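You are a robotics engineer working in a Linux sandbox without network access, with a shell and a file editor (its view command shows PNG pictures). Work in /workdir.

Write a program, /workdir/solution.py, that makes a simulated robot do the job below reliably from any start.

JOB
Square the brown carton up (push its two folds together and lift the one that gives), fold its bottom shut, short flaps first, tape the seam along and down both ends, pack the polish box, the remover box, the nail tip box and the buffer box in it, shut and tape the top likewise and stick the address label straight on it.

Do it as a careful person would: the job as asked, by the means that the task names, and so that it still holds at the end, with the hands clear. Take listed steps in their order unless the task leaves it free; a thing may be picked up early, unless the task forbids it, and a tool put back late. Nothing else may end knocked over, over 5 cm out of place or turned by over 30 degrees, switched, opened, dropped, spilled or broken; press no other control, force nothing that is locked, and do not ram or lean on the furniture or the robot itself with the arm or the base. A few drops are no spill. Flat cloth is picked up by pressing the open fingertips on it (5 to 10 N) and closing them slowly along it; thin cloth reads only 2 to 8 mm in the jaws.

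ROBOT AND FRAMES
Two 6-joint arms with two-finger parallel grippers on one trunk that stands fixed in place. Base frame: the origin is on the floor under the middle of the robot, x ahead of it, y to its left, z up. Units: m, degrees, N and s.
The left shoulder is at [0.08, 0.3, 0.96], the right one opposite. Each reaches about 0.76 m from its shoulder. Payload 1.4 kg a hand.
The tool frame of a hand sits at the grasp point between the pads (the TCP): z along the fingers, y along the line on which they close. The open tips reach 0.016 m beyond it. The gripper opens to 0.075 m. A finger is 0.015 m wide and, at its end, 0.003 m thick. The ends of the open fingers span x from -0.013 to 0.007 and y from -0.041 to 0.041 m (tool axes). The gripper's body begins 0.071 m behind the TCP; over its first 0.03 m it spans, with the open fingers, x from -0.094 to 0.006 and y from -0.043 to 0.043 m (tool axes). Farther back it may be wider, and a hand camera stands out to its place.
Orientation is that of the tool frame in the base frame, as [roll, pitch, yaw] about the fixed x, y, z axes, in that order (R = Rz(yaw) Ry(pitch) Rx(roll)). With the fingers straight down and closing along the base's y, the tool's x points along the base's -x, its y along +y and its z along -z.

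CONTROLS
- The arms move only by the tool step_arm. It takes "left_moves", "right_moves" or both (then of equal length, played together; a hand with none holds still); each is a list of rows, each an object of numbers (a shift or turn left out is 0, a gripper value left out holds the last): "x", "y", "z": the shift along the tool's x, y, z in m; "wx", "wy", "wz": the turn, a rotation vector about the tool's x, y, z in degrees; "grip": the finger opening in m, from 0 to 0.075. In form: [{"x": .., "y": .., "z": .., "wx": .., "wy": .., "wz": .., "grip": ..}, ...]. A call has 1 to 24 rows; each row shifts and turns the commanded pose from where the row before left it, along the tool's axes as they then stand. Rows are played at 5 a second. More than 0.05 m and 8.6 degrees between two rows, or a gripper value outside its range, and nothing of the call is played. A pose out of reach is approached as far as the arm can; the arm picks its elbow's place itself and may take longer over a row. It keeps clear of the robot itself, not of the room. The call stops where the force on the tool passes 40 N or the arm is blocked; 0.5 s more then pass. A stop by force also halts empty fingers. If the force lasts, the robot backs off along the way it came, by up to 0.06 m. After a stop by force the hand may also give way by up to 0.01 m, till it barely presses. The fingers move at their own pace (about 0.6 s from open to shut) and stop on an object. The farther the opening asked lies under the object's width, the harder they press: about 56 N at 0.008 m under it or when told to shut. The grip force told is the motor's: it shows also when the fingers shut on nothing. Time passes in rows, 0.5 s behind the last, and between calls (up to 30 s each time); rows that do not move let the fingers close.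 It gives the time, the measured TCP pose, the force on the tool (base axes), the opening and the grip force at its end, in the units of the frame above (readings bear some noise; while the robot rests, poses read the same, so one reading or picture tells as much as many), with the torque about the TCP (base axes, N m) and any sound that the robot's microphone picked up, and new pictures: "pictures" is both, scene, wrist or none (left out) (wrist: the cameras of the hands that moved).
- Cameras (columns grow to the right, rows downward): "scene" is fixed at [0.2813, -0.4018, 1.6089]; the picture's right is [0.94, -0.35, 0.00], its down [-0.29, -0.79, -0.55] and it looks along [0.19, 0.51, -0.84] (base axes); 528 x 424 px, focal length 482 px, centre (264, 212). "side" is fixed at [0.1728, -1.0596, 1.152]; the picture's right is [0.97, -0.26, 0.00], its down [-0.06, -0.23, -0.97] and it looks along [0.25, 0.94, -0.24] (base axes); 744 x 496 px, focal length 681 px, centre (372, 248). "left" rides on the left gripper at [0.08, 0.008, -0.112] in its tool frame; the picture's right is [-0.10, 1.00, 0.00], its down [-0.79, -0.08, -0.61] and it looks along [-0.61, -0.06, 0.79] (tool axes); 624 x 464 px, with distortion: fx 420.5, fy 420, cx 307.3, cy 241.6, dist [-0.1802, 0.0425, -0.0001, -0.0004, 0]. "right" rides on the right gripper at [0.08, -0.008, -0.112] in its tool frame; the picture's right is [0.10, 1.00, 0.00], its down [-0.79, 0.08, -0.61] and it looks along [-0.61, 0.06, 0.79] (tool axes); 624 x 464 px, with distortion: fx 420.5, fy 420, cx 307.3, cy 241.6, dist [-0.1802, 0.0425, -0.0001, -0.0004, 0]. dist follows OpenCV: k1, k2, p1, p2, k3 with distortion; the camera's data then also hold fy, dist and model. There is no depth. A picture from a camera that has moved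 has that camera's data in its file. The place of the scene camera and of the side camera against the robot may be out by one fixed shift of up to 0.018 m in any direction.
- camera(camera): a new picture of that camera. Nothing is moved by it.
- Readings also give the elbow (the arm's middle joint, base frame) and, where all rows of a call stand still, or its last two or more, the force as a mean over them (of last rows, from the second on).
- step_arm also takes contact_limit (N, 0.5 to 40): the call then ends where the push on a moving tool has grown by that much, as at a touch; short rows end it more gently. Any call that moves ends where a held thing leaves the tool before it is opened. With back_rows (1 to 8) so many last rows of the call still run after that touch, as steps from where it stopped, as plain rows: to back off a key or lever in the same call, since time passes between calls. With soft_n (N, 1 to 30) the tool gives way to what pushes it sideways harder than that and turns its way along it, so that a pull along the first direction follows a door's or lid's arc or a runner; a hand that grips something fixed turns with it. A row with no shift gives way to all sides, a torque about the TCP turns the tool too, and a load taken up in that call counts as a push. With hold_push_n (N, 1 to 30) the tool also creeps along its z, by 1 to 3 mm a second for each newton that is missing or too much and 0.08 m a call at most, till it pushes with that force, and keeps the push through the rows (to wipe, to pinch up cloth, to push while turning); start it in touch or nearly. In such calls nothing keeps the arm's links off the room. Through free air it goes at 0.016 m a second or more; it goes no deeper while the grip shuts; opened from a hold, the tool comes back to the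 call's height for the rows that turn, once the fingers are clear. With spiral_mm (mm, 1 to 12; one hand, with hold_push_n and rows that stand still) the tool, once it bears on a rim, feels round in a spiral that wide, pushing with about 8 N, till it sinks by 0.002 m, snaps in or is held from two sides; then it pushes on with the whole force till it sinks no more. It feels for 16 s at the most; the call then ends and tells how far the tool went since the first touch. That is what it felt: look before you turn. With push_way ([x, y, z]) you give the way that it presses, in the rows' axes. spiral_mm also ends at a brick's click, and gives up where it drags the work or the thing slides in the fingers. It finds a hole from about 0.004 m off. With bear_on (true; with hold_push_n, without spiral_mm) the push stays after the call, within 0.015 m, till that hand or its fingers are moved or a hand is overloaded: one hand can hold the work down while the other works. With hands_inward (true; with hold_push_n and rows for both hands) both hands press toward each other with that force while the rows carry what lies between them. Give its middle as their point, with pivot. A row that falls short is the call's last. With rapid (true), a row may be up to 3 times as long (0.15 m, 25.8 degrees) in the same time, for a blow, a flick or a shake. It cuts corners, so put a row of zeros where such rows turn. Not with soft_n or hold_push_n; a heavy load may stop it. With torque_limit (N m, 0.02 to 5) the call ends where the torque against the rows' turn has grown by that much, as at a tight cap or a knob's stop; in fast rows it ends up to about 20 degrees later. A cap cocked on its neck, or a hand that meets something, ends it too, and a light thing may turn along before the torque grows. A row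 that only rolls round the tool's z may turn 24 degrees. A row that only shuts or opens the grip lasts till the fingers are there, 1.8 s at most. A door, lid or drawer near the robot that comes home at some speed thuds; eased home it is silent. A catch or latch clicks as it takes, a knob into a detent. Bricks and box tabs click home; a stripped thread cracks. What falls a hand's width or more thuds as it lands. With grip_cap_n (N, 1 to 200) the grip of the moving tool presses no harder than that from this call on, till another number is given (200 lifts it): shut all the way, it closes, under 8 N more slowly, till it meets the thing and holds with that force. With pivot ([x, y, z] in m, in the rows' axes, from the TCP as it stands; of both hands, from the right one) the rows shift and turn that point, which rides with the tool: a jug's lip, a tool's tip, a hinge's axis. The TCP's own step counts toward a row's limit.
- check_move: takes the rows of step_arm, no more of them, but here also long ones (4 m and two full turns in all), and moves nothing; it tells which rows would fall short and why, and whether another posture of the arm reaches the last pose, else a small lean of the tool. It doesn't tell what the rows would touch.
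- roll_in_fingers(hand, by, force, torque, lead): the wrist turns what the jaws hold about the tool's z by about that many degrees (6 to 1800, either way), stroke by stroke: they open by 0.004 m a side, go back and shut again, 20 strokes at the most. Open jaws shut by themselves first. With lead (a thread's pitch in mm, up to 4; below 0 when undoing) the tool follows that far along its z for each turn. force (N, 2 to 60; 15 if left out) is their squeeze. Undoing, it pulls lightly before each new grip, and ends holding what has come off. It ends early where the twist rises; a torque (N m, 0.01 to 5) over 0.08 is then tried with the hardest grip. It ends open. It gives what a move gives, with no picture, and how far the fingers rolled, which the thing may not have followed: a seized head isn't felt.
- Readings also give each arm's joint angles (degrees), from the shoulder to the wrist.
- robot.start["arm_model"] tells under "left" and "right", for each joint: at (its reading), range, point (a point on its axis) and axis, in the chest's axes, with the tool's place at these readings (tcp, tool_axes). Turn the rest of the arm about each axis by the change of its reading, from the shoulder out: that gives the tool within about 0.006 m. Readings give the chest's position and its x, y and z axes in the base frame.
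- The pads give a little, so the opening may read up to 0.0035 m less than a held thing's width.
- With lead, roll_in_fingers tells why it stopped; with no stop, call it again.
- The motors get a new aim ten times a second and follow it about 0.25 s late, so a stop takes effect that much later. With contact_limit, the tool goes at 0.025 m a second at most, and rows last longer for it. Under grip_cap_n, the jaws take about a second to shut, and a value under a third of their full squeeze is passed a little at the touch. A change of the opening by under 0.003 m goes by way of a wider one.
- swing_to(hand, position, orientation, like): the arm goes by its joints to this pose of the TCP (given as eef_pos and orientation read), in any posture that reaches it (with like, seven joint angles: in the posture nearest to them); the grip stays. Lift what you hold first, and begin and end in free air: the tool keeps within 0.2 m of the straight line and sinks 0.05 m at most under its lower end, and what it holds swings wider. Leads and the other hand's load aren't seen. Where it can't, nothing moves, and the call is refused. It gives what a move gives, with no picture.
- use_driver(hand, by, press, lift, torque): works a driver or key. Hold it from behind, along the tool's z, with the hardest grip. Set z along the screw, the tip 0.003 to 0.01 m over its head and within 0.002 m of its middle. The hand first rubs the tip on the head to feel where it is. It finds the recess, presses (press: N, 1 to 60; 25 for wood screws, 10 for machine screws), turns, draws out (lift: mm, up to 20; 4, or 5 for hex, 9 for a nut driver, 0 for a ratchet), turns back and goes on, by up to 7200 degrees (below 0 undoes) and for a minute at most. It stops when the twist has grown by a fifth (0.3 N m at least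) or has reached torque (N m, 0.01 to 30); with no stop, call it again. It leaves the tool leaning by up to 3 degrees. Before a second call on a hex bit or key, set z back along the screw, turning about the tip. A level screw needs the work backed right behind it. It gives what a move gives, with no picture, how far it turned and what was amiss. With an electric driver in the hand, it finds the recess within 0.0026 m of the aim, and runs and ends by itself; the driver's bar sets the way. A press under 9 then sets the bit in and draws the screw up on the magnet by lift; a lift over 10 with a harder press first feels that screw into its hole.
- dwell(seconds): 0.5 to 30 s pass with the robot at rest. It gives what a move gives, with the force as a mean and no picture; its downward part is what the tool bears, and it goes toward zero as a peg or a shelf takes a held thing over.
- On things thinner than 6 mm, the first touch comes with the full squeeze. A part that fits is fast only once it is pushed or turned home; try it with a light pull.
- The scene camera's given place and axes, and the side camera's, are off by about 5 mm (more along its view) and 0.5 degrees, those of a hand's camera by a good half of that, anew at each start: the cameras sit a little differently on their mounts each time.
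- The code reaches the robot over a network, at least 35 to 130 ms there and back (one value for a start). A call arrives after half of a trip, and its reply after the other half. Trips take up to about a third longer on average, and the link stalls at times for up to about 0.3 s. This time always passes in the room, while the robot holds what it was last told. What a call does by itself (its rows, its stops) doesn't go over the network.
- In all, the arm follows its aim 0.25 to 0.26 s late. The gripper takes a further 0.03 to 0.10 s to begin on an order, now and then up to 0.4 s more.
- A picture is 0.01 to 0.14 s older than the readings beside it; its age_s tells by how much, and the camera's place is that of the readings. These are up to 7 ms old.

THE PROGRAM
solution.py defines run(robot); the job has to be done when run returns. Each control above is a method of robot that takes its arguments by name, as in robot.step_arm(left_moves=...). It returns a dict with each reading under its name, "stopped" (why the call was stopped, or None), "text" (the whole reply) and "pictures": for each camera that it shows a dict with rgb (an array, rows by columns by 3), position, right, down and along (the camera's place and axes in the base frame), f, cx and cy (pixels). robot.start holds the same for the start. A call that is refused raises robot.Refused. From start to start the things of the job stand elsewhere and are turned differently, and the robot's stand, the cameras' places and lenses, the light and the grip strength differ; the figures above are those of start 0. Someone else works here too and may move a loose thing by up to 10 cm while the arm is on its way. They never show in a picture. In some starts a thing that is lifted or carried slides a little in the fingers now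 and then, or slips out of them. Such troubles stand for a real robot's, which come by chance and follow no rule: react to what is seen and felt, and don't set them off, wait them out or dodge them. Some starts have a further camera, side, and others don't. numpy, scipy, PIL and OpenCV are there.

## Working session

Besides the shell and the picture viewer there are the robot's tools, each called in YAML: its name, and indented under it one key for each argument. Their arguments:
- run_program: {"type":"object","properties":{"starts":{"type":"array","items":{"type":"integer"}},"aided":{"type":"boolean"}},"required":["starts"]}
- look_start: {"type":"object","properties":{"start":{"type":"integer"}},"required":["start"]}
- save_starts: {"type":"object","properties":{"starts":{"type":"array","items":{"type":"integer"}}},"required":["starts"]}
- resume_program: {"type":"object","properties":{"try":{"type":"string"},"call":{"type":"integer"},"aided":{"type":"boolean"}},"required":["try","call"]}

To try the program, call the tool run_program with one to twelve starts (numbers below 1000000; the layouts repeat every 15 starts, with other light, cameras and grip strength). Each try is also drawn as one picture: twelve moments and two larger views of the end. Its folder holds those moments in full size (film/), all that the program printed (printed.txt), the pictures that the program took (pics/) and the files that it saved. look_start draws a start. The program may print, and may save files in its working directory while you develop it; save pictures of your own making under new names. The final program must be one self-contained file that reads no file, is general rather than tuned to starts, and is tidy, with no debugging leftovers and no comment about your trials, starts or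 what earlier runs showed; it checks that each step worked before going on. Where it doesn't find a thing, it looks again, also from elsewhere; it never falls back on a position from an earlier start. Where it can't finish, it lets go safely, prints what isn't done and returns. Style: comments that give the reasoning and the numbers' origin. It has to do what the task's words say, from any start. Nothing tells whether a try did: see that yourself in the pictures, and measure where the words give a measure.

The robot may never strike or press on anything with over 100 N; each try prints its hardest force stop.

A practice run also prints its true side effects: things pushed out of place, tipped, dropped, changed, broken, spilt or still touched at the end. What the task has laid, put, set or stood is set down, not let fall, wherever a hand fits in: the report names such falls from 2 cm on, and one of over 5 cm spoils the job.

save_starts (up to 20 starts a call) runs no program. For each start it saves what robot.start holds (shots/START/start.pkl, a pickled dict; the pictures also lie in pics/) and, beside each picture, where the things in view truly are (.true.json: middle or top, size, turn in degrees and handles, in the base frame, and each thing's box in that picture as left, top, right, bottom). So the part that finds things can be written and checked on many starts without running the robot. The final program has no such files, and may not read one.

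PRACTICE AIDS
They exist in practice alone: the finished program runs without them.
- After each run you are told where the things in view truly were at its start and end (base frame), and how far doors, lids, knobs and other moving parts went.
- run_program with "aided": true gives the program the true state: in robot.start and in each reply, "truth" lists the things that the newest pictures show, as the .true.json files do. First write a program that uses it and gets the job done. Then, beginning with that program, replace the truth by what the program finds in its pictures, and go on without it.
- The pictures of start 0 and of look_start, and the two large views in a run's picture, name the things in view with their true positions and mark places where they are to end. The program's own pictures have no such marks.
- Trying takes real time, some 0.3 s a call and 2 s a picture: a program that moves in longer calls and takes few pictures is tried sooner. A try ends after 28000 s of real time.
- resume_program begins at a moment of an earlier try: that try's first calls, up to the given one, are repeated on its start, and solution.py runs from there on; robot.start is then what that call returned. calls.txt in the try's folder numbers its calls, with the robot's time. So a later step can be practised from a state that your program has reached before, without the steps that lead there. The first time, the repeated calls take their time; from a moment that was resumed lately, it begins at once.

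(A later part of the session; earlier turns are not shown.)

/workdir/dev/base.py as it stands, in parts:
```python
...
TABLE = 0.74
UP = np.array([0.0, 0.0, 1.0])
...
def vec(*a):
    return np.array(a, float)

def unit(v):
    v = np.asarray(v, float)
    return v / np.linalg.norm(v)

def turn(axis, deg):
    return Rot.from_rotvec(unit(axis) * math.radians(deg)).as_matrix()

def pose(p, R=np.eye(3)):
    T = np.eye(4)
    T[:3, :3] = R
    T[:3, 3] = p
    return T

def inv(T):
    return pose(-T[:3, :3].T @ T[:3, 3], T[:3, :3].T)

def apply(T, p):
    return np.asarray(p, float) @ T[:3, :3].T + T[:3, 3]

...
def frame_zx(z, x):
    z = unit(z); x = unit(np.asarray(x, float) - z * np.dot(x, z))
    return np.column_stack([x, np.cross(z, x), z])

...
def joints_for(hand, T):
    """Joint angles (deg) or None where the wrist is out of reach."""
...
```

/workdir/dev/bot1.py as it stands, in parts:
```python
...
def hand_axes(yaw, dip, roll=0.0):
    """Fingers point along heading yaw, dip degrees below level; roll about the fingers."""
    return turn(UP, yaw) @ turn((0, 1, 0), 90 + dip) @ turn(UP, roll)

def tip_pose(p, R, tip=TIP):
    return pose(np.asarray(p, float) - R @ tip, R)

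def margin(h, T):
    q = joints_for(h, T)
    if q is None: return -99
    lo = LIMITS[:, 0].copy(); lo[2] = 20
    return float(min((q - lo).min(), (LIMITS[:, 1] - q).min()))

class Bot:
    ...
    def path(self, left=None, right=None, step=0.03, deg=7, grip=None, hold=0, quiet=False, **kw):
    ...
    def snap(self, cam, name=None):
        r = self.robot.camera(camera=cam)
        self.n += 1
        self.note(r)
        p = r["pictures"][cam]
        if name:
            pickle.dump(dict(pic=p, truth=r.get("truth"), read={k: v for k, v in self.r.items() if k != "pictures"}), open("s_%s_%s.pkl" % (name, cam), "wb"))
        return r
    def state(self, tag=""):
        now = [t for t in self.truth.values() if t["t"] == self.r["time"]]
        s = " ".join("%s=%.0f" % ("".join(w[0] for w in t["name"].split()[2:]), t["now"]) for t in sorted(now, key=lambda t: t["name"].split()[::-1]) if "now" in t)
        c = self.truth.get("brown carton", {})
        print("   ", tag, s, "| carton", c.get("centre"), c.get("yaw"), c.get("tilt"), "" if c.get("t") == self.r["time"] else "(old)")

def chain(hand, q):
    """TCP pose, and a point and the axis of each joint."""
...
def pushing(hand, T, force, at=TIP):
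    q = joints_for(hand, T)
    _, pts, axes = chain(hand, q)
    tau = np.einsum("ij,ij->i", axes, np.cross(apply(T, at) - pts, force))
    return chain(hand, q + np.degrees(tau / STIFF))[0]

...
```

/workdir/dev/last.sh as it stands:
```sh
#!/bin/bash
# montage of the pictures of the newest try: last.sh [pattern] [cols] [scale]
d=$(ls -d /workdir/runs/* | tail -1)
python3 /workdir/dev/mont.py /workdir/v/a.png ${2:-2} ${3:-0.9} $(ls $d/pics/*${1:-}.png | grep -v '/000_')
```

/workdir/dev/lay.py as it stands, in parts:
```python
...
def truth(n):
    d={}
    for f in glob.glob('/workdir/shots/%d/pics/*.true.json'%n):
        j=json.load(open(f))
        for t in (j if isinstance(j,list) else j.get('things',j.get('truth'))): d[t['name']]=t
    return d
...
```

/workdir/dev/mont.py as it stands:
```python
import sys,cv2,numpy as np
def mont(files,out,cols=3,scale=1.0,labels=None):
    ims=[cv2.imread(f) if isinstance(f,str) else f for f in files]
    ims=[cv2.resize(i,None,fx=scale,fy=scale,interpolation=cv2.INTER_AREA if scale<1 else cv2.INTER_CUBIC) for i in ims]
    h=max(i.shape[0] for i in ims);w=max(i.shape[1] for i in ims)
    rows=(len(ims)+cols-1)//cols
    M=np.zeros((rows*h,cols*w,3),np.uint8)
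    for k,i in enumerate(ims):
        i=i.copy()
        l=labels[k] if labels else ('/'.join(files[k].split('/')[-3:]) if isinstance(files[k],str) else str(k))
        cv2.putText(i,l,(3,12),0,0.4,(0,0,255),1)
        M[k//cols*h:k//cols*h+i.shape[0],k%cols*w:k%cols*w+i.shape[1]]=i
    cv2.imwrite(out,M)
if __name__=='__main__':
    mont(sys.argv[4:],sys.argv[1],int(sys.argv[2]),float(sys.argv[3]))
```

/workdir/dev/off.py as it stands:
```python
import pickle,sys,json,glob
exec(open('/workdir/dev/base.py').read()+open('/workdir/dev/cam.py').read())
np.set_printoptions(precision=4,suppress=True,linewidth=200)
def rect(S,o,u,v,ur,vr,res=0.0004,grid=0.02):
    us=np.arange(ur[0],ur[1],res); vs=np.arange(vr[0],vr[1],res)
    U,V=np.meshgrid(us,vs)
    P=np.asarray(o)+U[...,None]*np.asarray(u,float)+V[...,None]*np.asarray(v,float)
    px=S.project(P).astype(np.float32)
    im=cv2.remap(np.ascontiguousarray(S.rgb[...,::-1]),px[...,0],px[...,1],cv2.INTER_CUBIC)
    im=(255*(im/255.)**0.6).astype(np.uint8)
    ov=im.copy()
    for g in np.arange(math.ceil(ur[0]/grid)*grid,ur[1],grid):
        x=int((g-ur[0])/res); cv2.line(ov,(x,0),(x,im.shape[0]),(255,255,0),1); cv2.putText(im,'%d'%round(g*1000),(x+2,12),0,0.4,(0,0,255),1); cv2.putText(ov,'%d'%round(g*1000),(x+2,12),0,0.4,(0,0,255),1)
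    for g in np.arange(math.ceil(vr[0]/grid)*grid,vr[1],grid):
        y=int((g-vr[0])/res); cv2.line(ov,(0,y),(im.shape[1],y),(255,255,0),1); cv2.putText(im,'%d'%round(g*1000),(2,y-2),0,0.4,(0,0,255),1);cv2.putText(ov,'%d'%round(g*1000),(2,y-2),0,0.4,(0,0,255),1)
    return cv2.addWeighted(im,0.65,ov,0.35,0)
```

View /workdir/v/a.png

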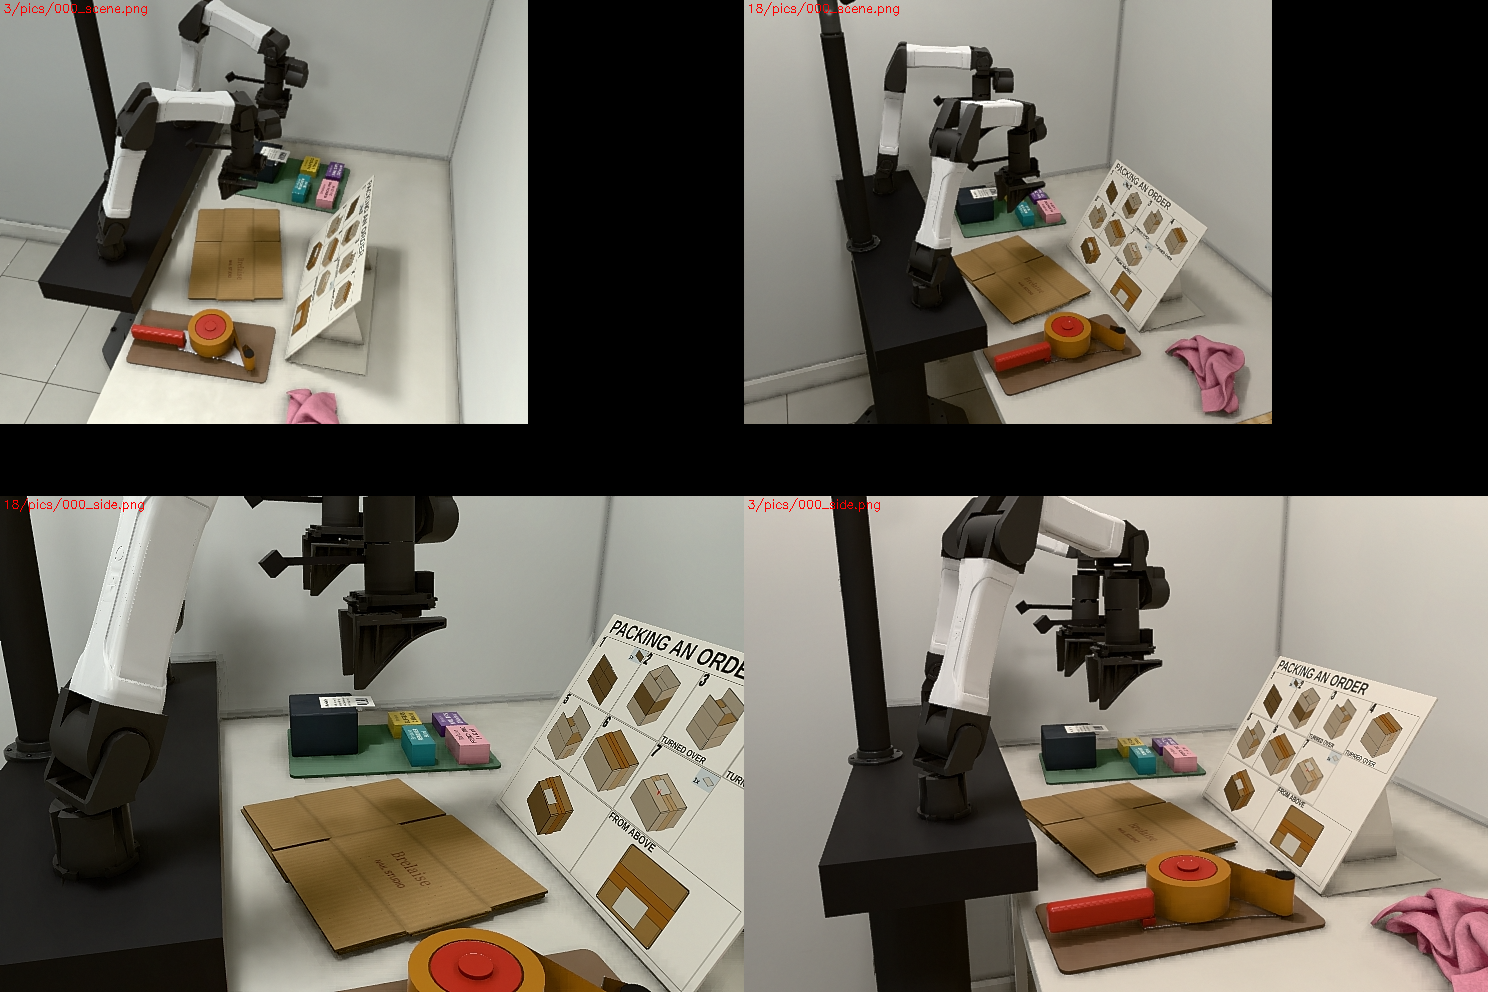

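```bash
cd /workdir
cat > dev/col.py <<'EOF'

def body(hand, T, opening=0.0):
    """Balls (x, y, z, radius) that cover the hand, its camera and the arm; the fingertips are left out."""
    w = opening / 2
    balls = [(x, s * y, z, r) for s in (1, -1) for x, y, z, r in (
        (0.002, w + 0.004, -0.03, 0.005), (-0.045, w + 0.004, -0.036, 0.005), (0.0, 0.037, -0.077, 0.006), (-0.044, 0.037, -0.077, 0.006), (-0.088, 0.037, -0.072, 0.006), (-0.088, 0.037, -0.095, 0.006))]
    balls += [(-0.044, 0, -0.105, 0.034), (-0.044, 0, -0.135, 0.032), (-0.044, 0, -0.166, 0.034), (0.025, 0, -0.13, 0.008), (0.06, 0, -0.127, 0.008), (0.093, 0, -0.125, 0.018)]
    balls = np.array(balls)
    balls[:, :3] = apply(T, balls[:, :3])
    _, p, axes = chain(hand, joints_for(hand, T))
    out = np.cross(axes[3], unit(p[4] - p[3]))
    arm = [(*(p[4] - 0.06 * out), 0.04), (*p[3], 0.042)] + [(*(p[2] + s * (p[3] - p[2])), 0.036) for s in (0.2, 0.4, 0.6, 0.8)] + [(*p[2], 0.05)]
    return np.vstack([balls, arm])

def block(x0, x1, y0, y1, z0, z1, T=np.eye(4)):
    return inv(T @ pose(((x0 + x1) / 2, (y0 + y1) / 2, (z0 + z1) / 2))), vec(x1 - x0, y1 - y0, z1 - z0) / 2

def gap(balls, blocks):
    least = 1.0
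    for back, half in blocks:
        d = np.abs(apply(back, balls[:, :3])) - half
        least = min(least, (np.linalg.norm(np.maximum(d, 0), axis=1) + np.minimum(d.max(1), 0) - balls[:, 3]).min())
    return least

STAND = [block(-0.2, 0.167, -0.48, 0.48, 0.81, 0.872), block(-0.1, 0.0, -0.05, 0.05, 0.8, 2)]
EOF
cat > /tmp/a.py <<'EOF'
exec(open('/workdir/dev/off.py').read()+open('/workdir/dev/bot1.py').read()+open('/workdir/dev/col.py').read())
X=vec(1,0,0);Y=vec(0,1,0)
for (xc,yc,yaw) in((.33,-.13,12),(.33,-.13,0),(.474,-.07,0),(.525,-.17,0),(.5,-.2,23),(.45,-.17,-22)):
  C=pose((xc,yc,TABLE),turn(UP,yaw))
  obs=STAND+[block(xc-.17,2,-2,2,.7,.74),block(xc-.17,xc+.18,-.7,yc-.21,.7,.805),block(0,.02,-.6,.3,0,.3,pose((xc+.19,0,.74),turn(Y,22)))]
  print(xc,yc,yaw)
  for lam in(25,40,55,70):
    for cam in(1,-1):
      if cam<0 and lam<50: continue
      s=''
      for z in(.08,.16):
        for d in range(-10,200,10):
          R=turn(Y,d-90)@turn(X,lam)@frame_zx(-UP,cam*Y)
          T=C@tip_pose((0,-.1085,z),R)
          m=margin('right',T)
          s+='.' if m<5 else 'c' if gap(body('right',T,.06),obs)<.01 else '#'
        s+='  '
      print('  ',lam,'in ' if cam>0 else 'out',s)
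EOF
python3 /tmp/a.py
```

```text
0.33 -0.13 12
   25 in  ...ccc########.......  ...#########.........  
   40 in  ..ccccccc###cc.......  ..##########.........  
   55 in  ...cccccccccc........  ...########..........  
   55 out .....................  .....................  
   70 in  ....ccccccc..........  .....................  
   70 out ..c..................  .....................  
0.33 -0.13 0
   25 in  ......#########......  .....########........  
   40 in  ....ccccc###ccc......  ...##########........  
   55 in  ..ccccccccccccc......  ..###########........  
   55 out ..........cccc.......  ..........##.........  
   70 in  ..ccccccccccccc......  ...#########.........  
   70 out .c...................  .....................  
0.474 -0.07 0
   25 in  ....cc#######........  ...#########.........  
   40 in  ...cccccc###c........  ..##########.........  
   55 in  ...cccccccccc........  ..##########.........  
   55 out ...cccccccccc........  ...#########.........  
   70 in  ..ccccccccccc........  .###########.........  
   70 out ...ccccccccc.........  ..#########..........  
0.525 -0.17 0
   25 in  ...ccc#####..........  ..#########..........  
   40 in  ..ccccccc##..........  ..########...........  
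   55 in  ..cccccccc...........  .#########...........  
   55 out ..ccc....cc..........  ..###....#...........  
   70 in  ....ccc..............  ....##...............  
   70 out .....................  .....................  
0.5 -0.2 23
   25 in  ..cccc###............  .########............  
   40 in  ..cccccc.............  ..#####..............  
   55 in  .....................  .....................  
   55 out .....................  .....................  
   70 in  .....................  .....................  
   70 out .....................  .....................  
0.45 -0.17 -22
   25 in  .....#########.......  ....#########........  
   40 in  .....cccc###ccc......  ...###########.......  
   55 in  ....cccccccccccc.....  ...###########.......  
   55 out .....cccccccccc......  ....##########.......  
   70 in  ...ccccccccccccc.....  ..#############......  
   70 out ....ccccccccccc......  ...###########.......  
```

```bash
cd /workdir; tail -1 runs/019_start0/calls.txt; cat > dev/tr.py <<'EOF'

X, Y = vec(1, 0, 0), vec(0, 1, 0)
def true_carton(b):
    """Carton frame from the freshest truth: x toward the top, y toward the left wall, z toward the back wall."""
    model = {"left wall": (0, .107, 0), "right wall": (0, -.107, 0), "back wall": (0, 0, .077), "": (0, 0, -.077)}
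    piv = {"%s %s flap" % (s, e): (k * x, y, z) for e, k in (("top", 1), ("bottom", -1)) for s, x, y, z in (("left", .0445, .107, 0), ("right", .0445, -.107, 0), ("front", .048, 0, -.077), ("back", .048, 0, .077))}
    A, B = [], []
    for n, t in b.truth.items():
        if n.startswith("brown carton") and t["t"] >= b.r["time"] - 0.3:
            n = n[13:]
            if n in model: A.append(model[n]); B.append(t["centre"])
            if n in piv: A.append(piv[n]); B.append(t["pivot"])
    A, B = np.array(A), np.array(B)
    R = Rot.align_vectors(B - B.mean(0), A - A.mean(0))[0].as_matrix()
    return pose(B.mean(0) - R @ A.mean(0), R)

def moved(T, *d):
    return pose(T[:3, 3] + vec(*d), T[:3, :3])
EOF
cat > dev/e6.py <<'EOF'

def run(robot):
    b = Bot(robot)
    def show(t):
        K = true_carton(b)
        print(t, K[:3, 3], "pitch %.0f" % math.degrees(math.atan2(-K[2, 0], K[0, 0])), "len", K[:3, 1], b.r.get("left_mean force"), b.r.get("right_mean force"))
    def both(p, d, out=0, f=0):
        return {h: pushing(h, tip_pose(p + s * Y * (0.1085 + 0.003 + out), turn(Y, d - 90) @ turn(X, -s * 20) @ hand_axes(0, 90)), -s * Y * f) for h, s in (("left", 1), ("right", -1))}
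    def go(ws, **k): b.path(left=[w["left"] for w in ws], right=[w["right"] for w in ws], quiet=True, **k)
    p = vec(0.476 + 0.02, -0.134, 0.74 + 0.095)
    go([both(p + UP * 0.13, 40, 0.03), both(p, 40, 0.025)], grip=0.0)
    go([both(p, 40), both(p, 40, 0, 7)], step=0.008, hold=3); show("squeezed")
    b.snap("side")
    q = vec(0.42, -0.06, 0.74 + 0.155)
    go([both(p + UP * 0.03, 40, 0, 7), both(q, 40, 0, 7)], step=0.012, hold=3); show("lifted")
    go([both(q, d, 0, 7) for d in (60, 80, 92)], step=0.012, deg=4, hold=3); show("turned")
    b.snap("side")
    r, a0 = math.hypot(0.103, 0.095), math.degrees(math.atan2(-0.103, 0.095))
    e = vec(q[0] - r * math.sin(math.radians(a0 + 52)), q[1], 0.74)
    for a in (52, 65, 78, 90):
        t = math.radians(a0 + a)
        go([both(e + (r - 0.002) * vec(math.sin(t), 0, math.cos(t)), 92 - (a - 52) * 0.25, 0, 7)], step=0.008, hold=2); show("arc %d" % a)
    p = e + (r - 0.002) * vec(math.sin(t), 0, math.cos(t))
    go([both(p, 80), both(p, 75, 0.03)], step=0.008, hold=2); show("free"); b.state()
    b.snap("side")
EOF
cat dev/base.py dev/cam.py dev/bot1.py dev/col.py dev/tr.py dev/e6.py > solution.py
```

```text
38 67.5 s dwell
```

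resume_program:
  try: "019_start0"
  call: 37
  aided: true

```text
start 0: the program ran to its end; ended at 86 s after 12 calls; force stops 0; side effects: none; picture: runs/020_start0/film.png
truly, at the start (base frame, m): brown carton middle [0.474, 0.01, 0.742], turned -90.0 degrees; polish box middle [0.404, 0.431, 0.763], turned -95.0 degrees; brown carton inside top [0.432, 0.01, 0.818], turned -90.0 degrees; remover box middle [0.486, 0.424, 0.765], turned -95.0 degrees; nail tip box middle [0.394, 0.309, 0.757], turned -95.0 degrees; buffer box middle [0.476, 0.302, 0.759], turned -95.0 degrees; address label middle [0.59, 0.341, 0.821], turned -95.0 degrees; brown carton front bottom flap middle [0.388, 0.01, 0.742], turned to 0.0 degrees (shut 90.0, open 0.0); brown carton left bottom flap middle [0.392, 0.04, 0.748], turned to 0.0 degrees (shut 90.0, open 0.0); brown carton back bottom flap middle [0.388, -0.14, 0.751], turned to 0.0 degrees (shut 90.0, open 0.0); brown carton right bottom flap middle [0.392, -0.17, 0.744], turned to -0.0 degrees (shut 90.0, open 0.0); brown carton left wall middle [0.474, 0.04, 0.748], turned to 2.0 degrees (shut 90.0, open 0.0); brown carton back wall middle [0.475, -0.14, 0.751], turned to 178.0 degrees (shut 90.0, open 0.0); brown carton right wall middle [0.475, -0.17, 0.744], turned to 2.0 degrees (shut 90.0, open 0.0); green work board middle [0.524, 0.366, 0.743], turned -95.0 degrees; brown carton left top flap middle [0.557, 0.04, 0.748], turned to 0.0 degrees (shut 90.0, open 0.0)
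truly, at the end (base frame, m): brown carton middle [0.482, -0.055, 0.742], turned -89.0 degrees; polish box middle [0.404, 0.431, 0.763], turned -95.0 degrees; brown carton inside top [0.44, -0.055, 0.818], turned -89.0 degrees; remover box middle [0.486, 0.424, 0.765], turned -95.0 degrees; nail tip box middle [0.394, 0.309, 0.757], turned -95.0 degrees; buffer box middle [0.476, 0.302, 0.759], turned -95.0 degrees; brown carton right wall middle [0.484, -0.169, 0.818], turned to 84.5 degrees (shut 90.0, open 0.0); brown carton left wall middle [0.481, 0.045, 0.819], turned to 84.5 degrees (shut 90.0, open 0.0); brown carton left top flap middle [0.564, 0.046, 0.819], turned to 0.0 degrees (shut 90.0, open 0.0); brown carton right top flap middle [0.566, -0.168, 0.818], turned to 0.0 degrees (shut 90.0, open 0.0); brown carton right bottom flap middle [0.401, -0.169, 0.818], turned to 1.1 degrees (shut 90.0, open 0.0); brown carton left bottom flap middle [0.399, 0.043, 0.818], turned to 1.5 degrees (shut 90.0, open 0.0); brown carton back wall middle [0.482, -0.069, 0.895], turned to 95.5 degrees (shut 90.0, open 0.0); brown carton back top flap middle [0.569, -0.068, 0.895], turned to 0.0 degrees (shut 90.0, open 0.0); red tape gun middle [0.484, -0.354, 0.775], turned 0.0 degrees; brown carton back bottom flap middle [0.396, -0.07, 0.895], turned to -0.0 degrees (shut 90.0, open 0.0)
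truly, parts that move: brown carton front bottom flap turns from 90 (shut) to 0 (open) degrees: 0 at the start, 0 to 0.3 on the way, 0.3 at the end; brown carton left bottom flap turns from 90 (shut) to 0 (open) degrees: 0 at the start, 0 to 1.8 on the way, 1.5 at the end; brown carton back bottom flap turns from 90 (shut) to 0 (open) degrees: 0 at the start, 0 to 0 on the way, -0 at the end; brown carton right bottom flap turns from 90 (shut) to 0 (open) degrees: -0 at the start, -0 to 4.7 on the way, 1.1 at the end; brown carton left wall turns from 90 (shut) to 0 (open) degrees: 2 at the start, 2 to 135.1 on the way, 84.5 at the end; brown carton back wall turns from 90 (shut) to 0 (open) degrees: 178 at the start, 45 to 178 on the way, 95.5 at the end; brown carton right wall turns from 90 (shut) to 0 (open) degrees: 2 at the start, 2 to 135.1 on the way, 84.5 at the end; brown carton left top flap turns from 90 (shut) to 0 (open) degrees: 0 at the start, 0 to 0 on the way, 0 at the end
squeezed [ 0.4774 -0.1294  0.8187] pitch -0 len [-0.0104  0.9999  0.012 ] [0.45, 10.48, 0.67] [-0.13, -10.53, 1.35]
lifted [ 0.4047 -0.0607  0.8709] pitch -10 len [0.0055 1.     0.0048] [0.97, 4.08, -0.81] [1.5, -5.03, -0.31]
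turned [ 0.4091 -0.0602  0.8633] pitch -7 len [-0.0009  0.9997  0.0235] [-2.11, 5.64, -0.79] [-1.64, -4.87, -1.06]
arc 52 [ 0.41   -0.0603  0.847 ] pitch -8 len [0.0014 0.9998 0.0218] [-0.34, 4.84, 0.13] [0.06, -5.04, 0.11]
arc 65 [ 0.4416 -0.0609  0.8413] pitch -10 len [0.0048 0.9996 0.0286] [-2.59, 6.28, -0.72] [-2.05, -5.55, -0.57]
arc 78 [ 0.466  -0.0603  0.8292] pitch -5 len [-0.0016  0.9999  0.0155] [-2.37, 6.07, -0.16] [-1.27, -5.57, -0.23]
arc 90 [ 0.4817 -0.0589  0.8186] pitch 0 len [-0.014   0.9998  0.0163] [-3.07, 7.1, 1.92] [-2.16, -6.39, 0.43]
free [ 0.4824 -0.0627  0.8184] pitch -0 len [-0.0109  0.9996  0.0248] [1.37, -0.25, 0.02] [1.97, -0.04, -0.21]
     bbf=-0 lbf=2 rbf=1 btf=0 ltf=0 rtf=0 bw=96 lw=84 rw=84 | carton [0.482, -0.055, 0.742] -89.0 0
```

```bash
cd /workdir; bash dev/last.sh "" 2 0.9
```

```text
(no output)
```

View /workdir/v/a.png

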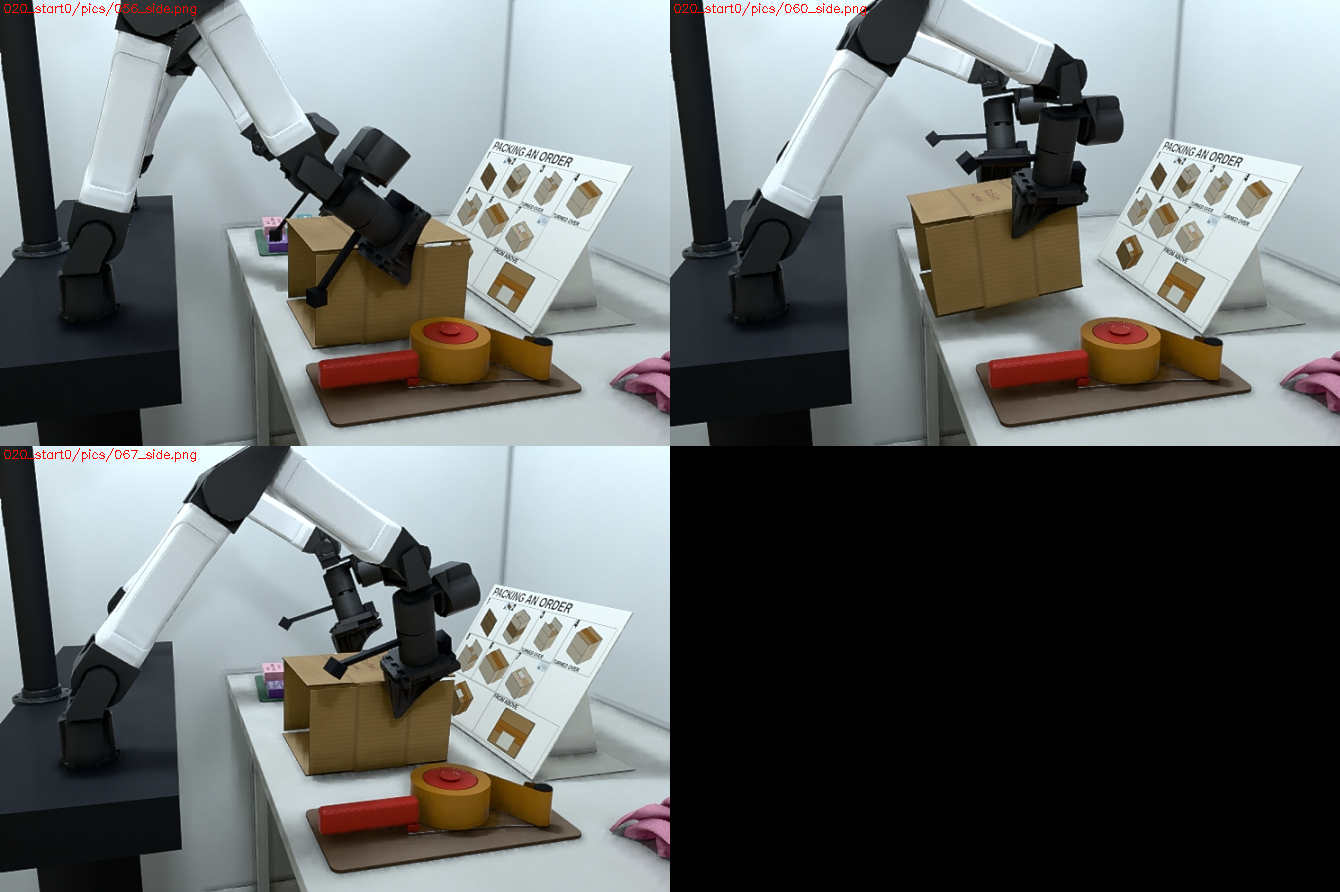

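```bash
cd /workdir; cat > dev/e6.py <<'EOF'

def run(robot):
    b = Bot(robot)
    def show(t):
        K = true_carton(b)
        print(t, K[:3, 3], "pitch %.0f" % math.degrees(math.atan2(-K[2, 0], K[0, 0])), "len", K[:3, 1], b.r.get("left_mean force"), b.r.get("right_mean force"))
    def both(p, d, out=0, f=0):
        return {h: pushing(h, tip_pose(p + s * Y * (0.1085 + 0.003 + out), turn(Y, d - 90) @ turn(X, -s * 35) @ hand_axes(0, 90)), -s * Y * f) for h, s in (("left", 1), ("right", -1))}
    def go(ws, **k): b.path(left=[w["left"] for w in ws], right=[w["right"] for w in ws], quiet=True, **k)
    p = vec(0.476 - 0.033, -0.132, 0.74 + 0.063)
    go([both(p + UP * 0.13, 65, 0.03), both(p, 75, 0.025)], grip=0.0)
    go([both(p, 75), both(p, 75, 0, 5)], step=0.008, hold=3); show("squeezed")
    for z in (0.12, 0.16, 0.176, 0.156):
        q = vec(0.44, -0.06, 0.74 + z)
        go([both(q, 65, 0, 5)], step=0.008, hold=3); show("lifted")
    go([both(q, 65), both(q, 65, 0.03)], step=0.008, hold=2); show("free"); b.state()
    b.snap("side")
    K = true_carton(b); c = vec(K[0, 3], K[1, 3], 0.74 + 0.1675)
    def fold(a, r=0.055, back=0):
        t = math.radians(a)
        return {h: tip_pose(c + s * Y * (0.107 - r * math.sin(t) + (0.005 + back) * math.cos(t)) + UP * (r * math.cos(t) + (0.003 + back) * math.sin(t)), turn(Y, -25) @ turn(X, -s * (45 - max(0, a - 60) * 0.3)) @ hand_axes(0, 90)) for h, s in (("left", 1), ("right", -1))}
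    go([fold(0, back=0.03)])
    prev = 0
    for top in (20, 60, 90, 140):
        go([fold(a) for a in np.linspace(prev, top, 6)], step=0.01, hold=3); b.state("at %d %s" % (top, b.r.get("right_mean force")))
        if top == 140: b.snap("side")
        prev = max(-15, top - 90)
        go([fold(a) for a in np.linspace(top, prev, 6)], step=0.012, hold=3); b.state("rel")
    b.snap("side")
EOF
cat dev/base.py dev/cam.py dev/bot1.py dev/col.py dev/tr.py dev/e6.py > solution.py
```

```text
(no output)
```

resume_program:
  try: "019_start0"
  call: 37
  aided: true

```text
start 0: the program ran to its end; ended at 108 s after 19 calls; force stops 0; side effects: none; picture: runs/021_start0/film.png
truly, at the start (base frame, m): brown carton middle [0.474, 0.01, 0.742], turned -90.0 degrees; polish box middle [0.404, 0.431, 0.763], turned -95.0 degrees; brown carton inside top [0.432, 0.01, 0.818], turned -90.0 degrees; remover box middle [0.486, 0.424, 0.765], turned -95.0 degrees; nail tip box middle [0.394, 0.309, 0.757], turned -95.0 degrees; buffer box middle [0.476, 0.302, 0.759], turned -95.0 degrees; address label middle [0.59, 0.341, 0.821], turned -95.0 degrees; brown carton front bottom flap middle [0.388, 0.01, 0.742], turned to 0.0 degrees (shut 90.0, open 0.0); brown carton left bottom flap middle [0.392, 0.04, 0.748], turned to 0.0 degrees (shut 90.0, open 0.0); brown carton back bottom flap middle [0.388, -0.14, 0.751], turned to 0.0 degrees (shut 90.0, open 0.0); brown carton right bottom flap middle [0.392, -0.17, 0.744], turned to -0.0 degrees (shut 90.0, open 0.0); brown carton left wall middle [0.474, 0.04, 0.748], turned to 2.0 degrees (shut 90.0, open 0.0); brown carton back wall middle [0.475, -0.14, 0.751], turned to 178.0 degrees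 (shut 90.0, open 0.0); brown carton right wall middle [0.475, -0.17, 0.744], turned to 2.0 degrees (shut 90.0, open 0.0); green work board middle [0.524, 0.366, 0.743], turned -95.0 degrees; brown carton left top flap middle [0.557, 0.04, 0.748], turned to 0.0 degrees (shut 90.0, open 0.0)
truly, at the end (base frame, m): brown carton middle [0.469, 0.024, 0.742], turned -90.0 degrees; polish box middle [0.404, 0.431, 0.763], turned -95.0 degrees; brown carton inside top [0.426, 0.024, 0.818], turned -90.0 degrees; remover box middle [0.486, 0.424, 0.765], turned -95.0 degrees; nail tip box middle [0.394, 0.309, 0.757], turned -95.0 degrees; buffer box middle [0.476, 0.302, 0.759], turned -95.0 degrees; address label middle [0.59, 0.341, 0.821], turned -95.0 degrees; brown carton back wall middle [0.468, -0.064, 0.867], turned to 125.9 degrees (shut 90.0, open 0.0); brown carton back bottom flap middle [0.382, -0.064, 0.867], turned to 0.0 degrees (shut 90.0, open 0.0); brown carton back top flap middle [0.554, -0.065, 0.867], turned to 0.0 degrees (shut 90.0, open 0.0); brown carton right wall middle [0.468, -0.127, 0.803], turned to 54.1 degrees (shut 90.0, open 0.0); brown carton left wall middle [0.469, 0.086, 0.806], turned to 54.1 degrees (shut 90.0, open 0.0); brown carton right bottom flap middle [0.385, -0.126, 0.803], turned to -0.0 degrees (shut 90.0, open 0.0); brown carton left bottom flap middle [0.387, 0.087, 0.806], turned to 0.0 degrees (shut 90.0, open 0.0); brown carton right top flap middle [0.55, -0.127, 0.803], turned to -0.0 degrees (shut 90.0, open 0.0); brown carton left top flap middle [0.551, 0.086, 0.806], turned to 0.0 degrees (shut 90.0, open 0.0)
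truly, parts that move: brown carton front bottom flap turns from 90 (shut) to 0 (open) degrees: 0 at the start, 0 to 0.3 on the way, 0.2 at the end; brown carton left bottom flap turns from 90 (shut) to 0 (open) degrees: 0 at the start, 0 to 0 on the way, 0 at the end; brown carton back bottom flap turns from 90 (shut) to 0 (open) degrees: 0 at the start, 0 to 0 on the way, 0 at the end; brown carton right bottom flap turns from 90 (shut) to 0 (open) degrees: -0 at the start, -0 to -0 on the way, -0 at the end; brown carton left wall turns from 90 (shut) to 0 (open) degrees: 2 at the start, 2 to 84.5 on the way, 54.1 at the end; brown carton back wall turns from 90 (shut) to 0 (open) degrees: 178 at the start, 95.5 to 178 on the way, 125.9 at the end; brown carton right wall turns from 90 (shut) to 0 (open) degrees: 2 at the start, 2 to 84.5 on the way, 54.1 at the end; brown carton left top flap turns from 90 (shut) to 0 (open) degrees: 0 at the start, 0 to 0 on the way, 0 at the end
squeezed [ 0.4762 -0.1346  0.8185] pitch -0 len [-0.0168  0.9997  0.0191] [-0.81, 4.41, -0.03] [-0.5, -4.37, -0.54]
lifted [ 0.468  -0.0597  0.8455] pitch -0 len [-0.0383  0.9838 -0.1749] [1.44, 0.28, -0.22] [0.32, -1.24, -0.57]
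lifted [ 0.4662 -0.0378  0.816 ] pitch -0 len [0.0205 0.9978 0.0624] [-0.14, -0.13, -0.84] [0.42, 0.1, -1.16]
lifted [ 0.4662 -0.0378  0.816 ] pitch -0 len [0.0205 0.9978 0.0624] [-0.24, -0.11, -0.78] [0.18, 0.02, -0.79]
lifted [ 0.4662 -0.0378  0.816 ] pitch -0 len [0.0205 0.9978 0.0624] [0.31, -0.14, 0.76] [0.19, 0.19, 0.62]
free [ 0.4662 -0.0378  0.816 ] pitch -0 len [0.0205 0.9978 0.0624] [0.52, -0.28, 0.05] [-1.03, 0.51, -0.09]
     bbf=0 lbf=0 rbf=-0 btf=0 ltf=0 rtf=-0 bw=105 lw=75 rw=75 | carton [0.467, -0.016, 0.742] -91.0 0 
    at 20 [0.21, -0.42, 0.27] bbf=0 lbf=0 rbf=-0 btf=0 ltf=0 rtf=-0 bw=105 lw=75 rw=75 | carton [0.467, -0.016, 0.742] -91.0 0 
    rel bbf=0 lbf=0 rbf=-0 btf=0 ltf=0 rtf=-0 bw=105 lw=75 rw=75 | carton [0.467, -0.016, 0.742] -91.0 0 
    at 60 [0.38, -0.32, 0.58] bbf=0 lbf=0 rbf=-0 btf=0 ltf=0 rtf=-0 bw=105 lw=75 rw=75 | carton [0.467, -0.016, 0.742] -91.0 0 
    rel bbf=0 lbf=0 rbf=-0 btf=0 ltf=0 rtf=-0 bw=105 lw=75 rw=75 | carton [0.467, -0.016, 0.742] -91.0 0 
    at 90 [0.31, 0.02, 0.3] bbf=0 lbf=0 rbf=-0 btf=0 ltf=0 rtf=-0 bw=105 lw=75 rw=75 | carton [0.467, -0.016, 0.742] -91.0 0 
    rel bbf=0 lbf=0 rbf=-0 btf=0 ltf=0 rtf=-0 bw=105 lw=75 rw=75 | carton [0.467, -0.016, 0.742] -91.0 0 
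    at 140 [0.04, -0.12, 0.87] bbf=0 lbf=0 rbf=-0 btf=0 ltf=0 rtf=-0 bw=126 lw=54 rw=54 | carton [0.469, 0.024, 0.742] -90.0 0 
    rel bbf=0 lbf=0 rbf=-0 btf=0 ltf=0 rtf=-0 bw=126 lw=54 rw=54 | carton [0.469, 0.024, 0.742] -90.0 0
```

```bash
cd /workdir; bash dev/last.sh "" 2 0.9
```

```text
(no output)
```

View /workdir/v/a.png

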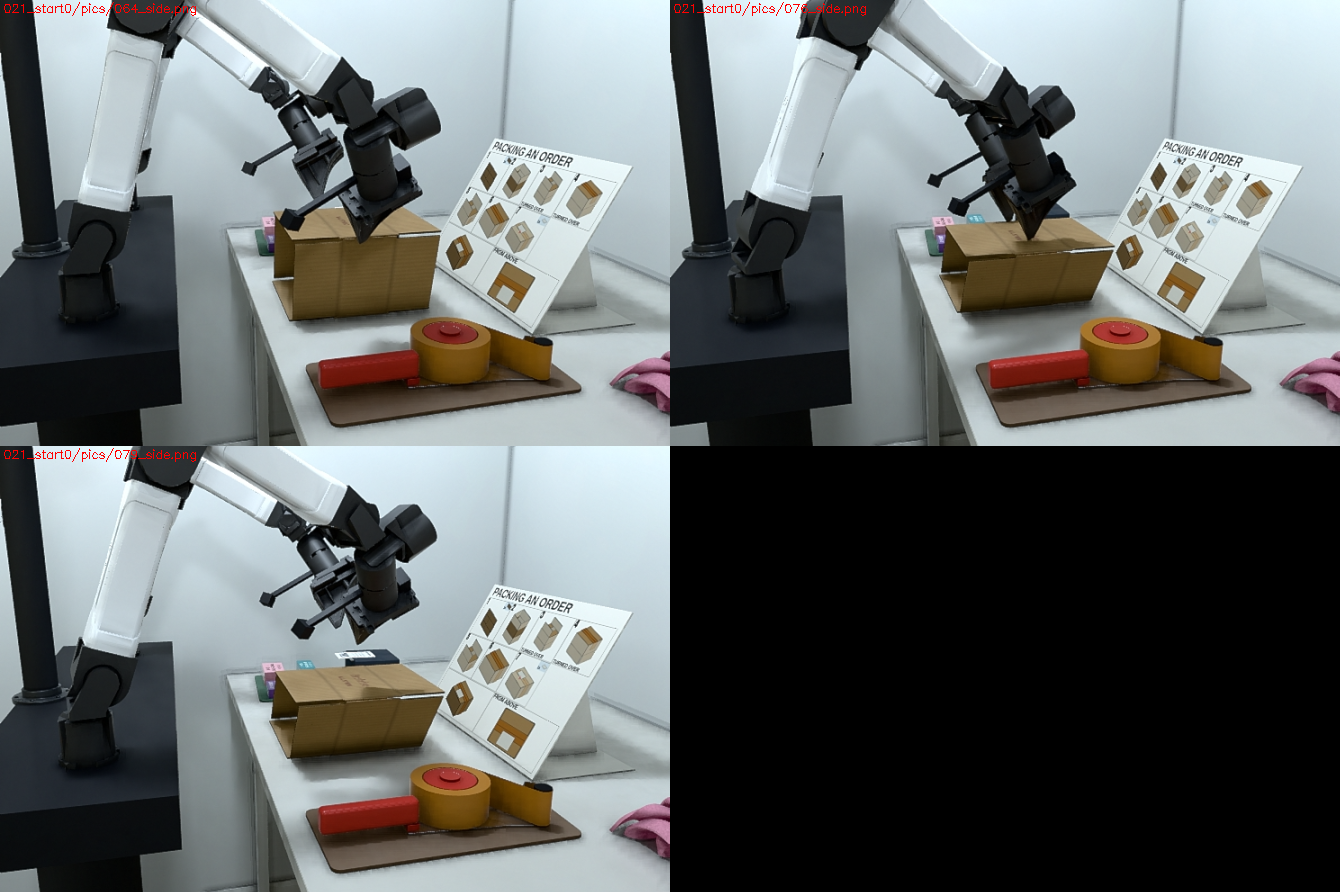

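```bash
cd /workdir; sed -i 's/75, 0, 5)/75, 0, 11)/; s/65, 0, 5)/65, 0, 11)/; s/-s \* 35/-s * 25/; s/    K = true_carton(b); c = vec/    K = true_carton(b); assert K[2, 0] < -0.9; c = vec/' dev/e6.py
cat dev/base.py dev/cam.py dev/bot1.py dev/col.py dev/tr.py dev/e6.py > solution.py
```

```text
(no output)
```

resume_program:
  try: "019_start0"
  call: 37
  aided: true

```text
start 0: the program crashed; ended at 80 s after 8 calls; force stops 0; side effects: none; picture: runs/022_start0/film.png
truly, at the start (base frame, m): brown carton middle [0.474, 0.01, 0.742], turned -90.0 degrees; polish box middle [0.404, 0.431, 0.763], turned -95.0 degrees; brown carton inside top [0.432, 0.01, 0.818], turned -90.0 degrees; remover box middle [0.486, 0.424, 0.765], turned -95.0 degrees; nail tip box middle [0.394, 0.309, 0.757], turned -95.0 degrees; buffer box middle [0.476, 0.302, 0.759], turned -95.0 degrees; address label middle [0.59, 0.341, 0.821], turned -95.0 degrees; brown carton front bottom flap middle [0.388, 0.01, 0.742], turned to 0.0 degrees (shut 90.0, open 0.0); brown carton left bottom flap middle [0.392, 0.04, 0.748], turned to 0.0 degrees (shut 90.0, open 0.0); brown carton back bottom flap middle [0.388, -0.14, 0.751], turned to 0.0 degrees (shut 90.0, open 0.0); brown carton right bottom flap middle [0.392, -0.17, 0.744], turned to -0.0 degrees (shut 90.0, open 0.0); brown carton left wall middle [0.474, 0.04, 0.748], turned to 2.0 degrees (shut 90.0, open 0.0); brown carton back wall middle [0.475, -0.14, 0.751], turned to 178.0 degrees (shut 90.0, open 0.0); brown carton right wall middle [0.475, -0.17, 0.744], turned to 2.0 degrees (shut 90.0, open 0.0); green work board middle [0.524, 0.366, 0.743], turned -95.0 degrees; brown carton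 left top flap middle [0.557, 0.04, 0.748], turned to 0.0 degrees (shut 90.0, open 0.0)
truly, at the end (base frame, m): brown carton middle [0.457, -0.051, 0.742], turned -94.0 degrees; polish box middle [0.404, 0.431, 0.763], turned -95.0 degrees; nail tip box middle [0.394, 0.309, 0.757], turned -95.0 degrees; buffer box middle [0.476, 0.302, 0.759], turned -95.0 degrees; address label middle [0.59, 0.341, 0.821], turned -95.0 degrees; brown carton right wall middle [0.449, -0.166, 0.818], turned to 83.8 degrees (shut 90.0, open 0.0); brown carton left wall middle [0.464, 0.048, 0.818], turned to 83.8 degrees (shut 90.0, open 0.0); brown carton left bottom flap middle [0.382, 0.053, 0.818], turned to 0.0 degrees (shut 90.0, open 0.0); brown carton right bottom flap middle [0.367, -0.16, 0.818], turned to -0.0 degrees (shut 90.0, open 0.0); brown carton right top flap middle [0.531, -0.171, 0.818], turned to -0.0 degrees (shut 90.0, open 0.0); brown carton back wall middle [0.456, -0.067, 0.895], turned to 96.2 degrees (shut 90.0, open 0.0); brown carton left top flap middle [0.546, 0.042, 0.818], turned to 0.0 degrees (shut 90.0, open 0.0); brown carton back bottom flap middle [0.37, -0.061, 0.895], turned to 0.1 degrees (shut 90.0, open 0.0); brown carton back top flap middle [0.542, -0.073, 0.895], turned to 0.1 degrees (shut 90.0, open 0.0); red tape gun middle [0.484, -0.354, 0.775], turned 0.0 degrees; brown carton front bottom flap middle [0.371, -0.045, 0.742], turned to 0.2 degrees (shut 90.0, open 0.0)
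truly, parts that move: brown carton front bottom flap turns from 90 (shut) to 0 (open) degrees: 0 at the start, 0 to 0.3 on the way, 0.2 at the end; brown carton left bottom flap turns from 90 (shut) to 0 (open) degrees: 0 at the start, 0 to 0 on the way, 0 at the end; brown carton back bottom flap turns from 90 (shut) to 0 (open) degrees: 0 at the start, 0 to 0.1 on the way, 0.1 at the end; brown carton right bottom flap turns from 90 (shut) to 0 (open) degrees: -0 at the start, -0 to -0 on the way, -0 at the end; brown carton left wall turns from 90 (shut) to 0 (open) degrees: 2 at the start, 2 to 89.8 on the way, 83.8 at the end; brown carton back wall turns from 90 (shut) to 0 (open) degrees: 178 at the start, 90.2 to 178 on the way, 96.2 at the end; brown carton right wall turns from 90 (shut) to 0 (open) degrees: 2 at the start, 2 to 89.8 on the way, 83.8 at the end; brown carton left top flap turns from 90 (shut) to 0 (open) degrees: 0 at the start, 0 to 0 on the way, 0 at the end
squeezed [ 0.476  -0.1327  0.819 ] pitch 0 len [0.0009 1.     0.0015] [-1.4, 9.67, -0.35] [-0.61, -9.29, 0.09]
lifted [ 0.4699 -0.0607  0.8812] pitch -9 len [ 0.0028  0.9999 -0.0133] [1.85, 8.23, -1.01] [0.31, -9.16, -0.46]
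lifted [ 0.47   -0.0602  0.921 ] pitch -9 len [-0.0008  1.     -0.0054] [-0.07, 8.54, -1.78] [0.17, -8.6, -1.4]
lifted [ 0.4701 -0.0604  0.937 ] pitch -9 len [ 0.0013  1.     -0.0052] [-0.12, 8.4, -1.5] [-0.13, -8.52, -1.15]
lifted [ 0.4704 -0.0612  0.9199] pitch -9 len [ 0.0061  1.     -0.005 ] [0.4, 8.18, 0.28] [-0.02, -7.81, 0.2]
free [ 0.4564 -0.0601  0.8181] pitch 0 len [0.0699 0.9972 0.0248] [1.28, -0.53, 0.3] [1.53, 0.24, 0.16]
     bbf=0 lbf=0 rbf=-0 btf=0 ltf=0 rtf=-0 bw=96 lw=84 rw=84 | carton [0.457, -0.051, 0.742] -94.0 0 
Traceback (most recent call last):
  File "solution.py", line 279, in run
    K = true_carton(b); assert K[2, 0] < -0.9; c = vec(K[0, 3], K[1, 3], 0.74 + 0.1675)
                               ^^^^^^^^^^^^^^
AssertionError
```

```bash
cd /workdir; bash dev/last.sh "" 2 0.8
```

```text
(no output)
```

View /workdir/v/a.png

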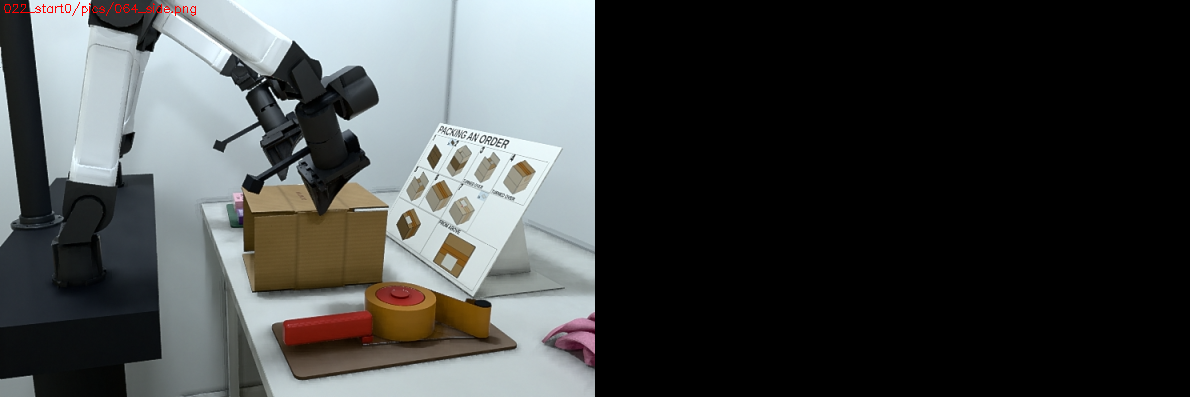

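```bash
cd /workdir; python3 - <<'EOF'
s=open('dev/e6.py').read()
a=s.index("    p = vec(0.476"); e=s.index("    b.snap(\"side\")")
s=s[:a]+'''    p = vec(0.476 - 0.03, -0.134, 0.74 + 0.093)
    go([both(p + UP * 0.13, 45, 0.03), both(p, 45, 0.025)], grip=0.0)
    go([both(p, 45), both(p, 45, 0, 10)], step=0.008, hold=3); show("squeezed")
    q = vec(0.42, -0.06, 0.74 + 0.19)
    go([both(p + UP * 0.03, 45, 0, 10), both(q, 90, 0, 10)], step=0.012, deg=4, hold=3); show("turned")
    r, a0 = math.hypot(0.153, 0.093), math.degrees(math.atan2(-0.153, 0.093))
    e = vec(q[0] - r * math.sin(math.radians(a0 + 48)), q[1], 0.74)
    for a in (48, 60, 70, 80, 90):
        t = math.radians(a0 + a)
        p = e + (r - 0.004) * vec(math.sin(t), 0, math.cos(t))
        go([both(p, 90 - (a - 48) * 0.6, 0, 10)], step=0.008, hold=2); show("arc %d" % a)
    q = vec(0.47, -0.06, p[2])
    go([both(p + UP * 0.015, 65, 0, 10), both(q + UP * 0.015, 65, 0, 10), both(q, 65, 0, 10)], step=0.012, hold=2); show("placed")
    go([both(q, 65), both(q, 65, 0.03)], step=0.008, hold=2); show("free"); b.state()
'''+s[e:]
s=s.replace("turn(X, -s * 25) @ hand_axes(0, 90)","turn(X, -s * 25) @ hand_axes(0, 90, s * 15)")
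open('dev/e6.py','w').write(s)
EOF
cat dev/base.py dev/cam.py dev/bot1.py dev/col.py dev/tr.py dev/e6.py > solution.py; python3 -c "
exec(open('solution.py').read())
print(hand_axes(0,90,15)[:,0])"
```

```text
[-0.9659  0.2588 -0.    ]
```

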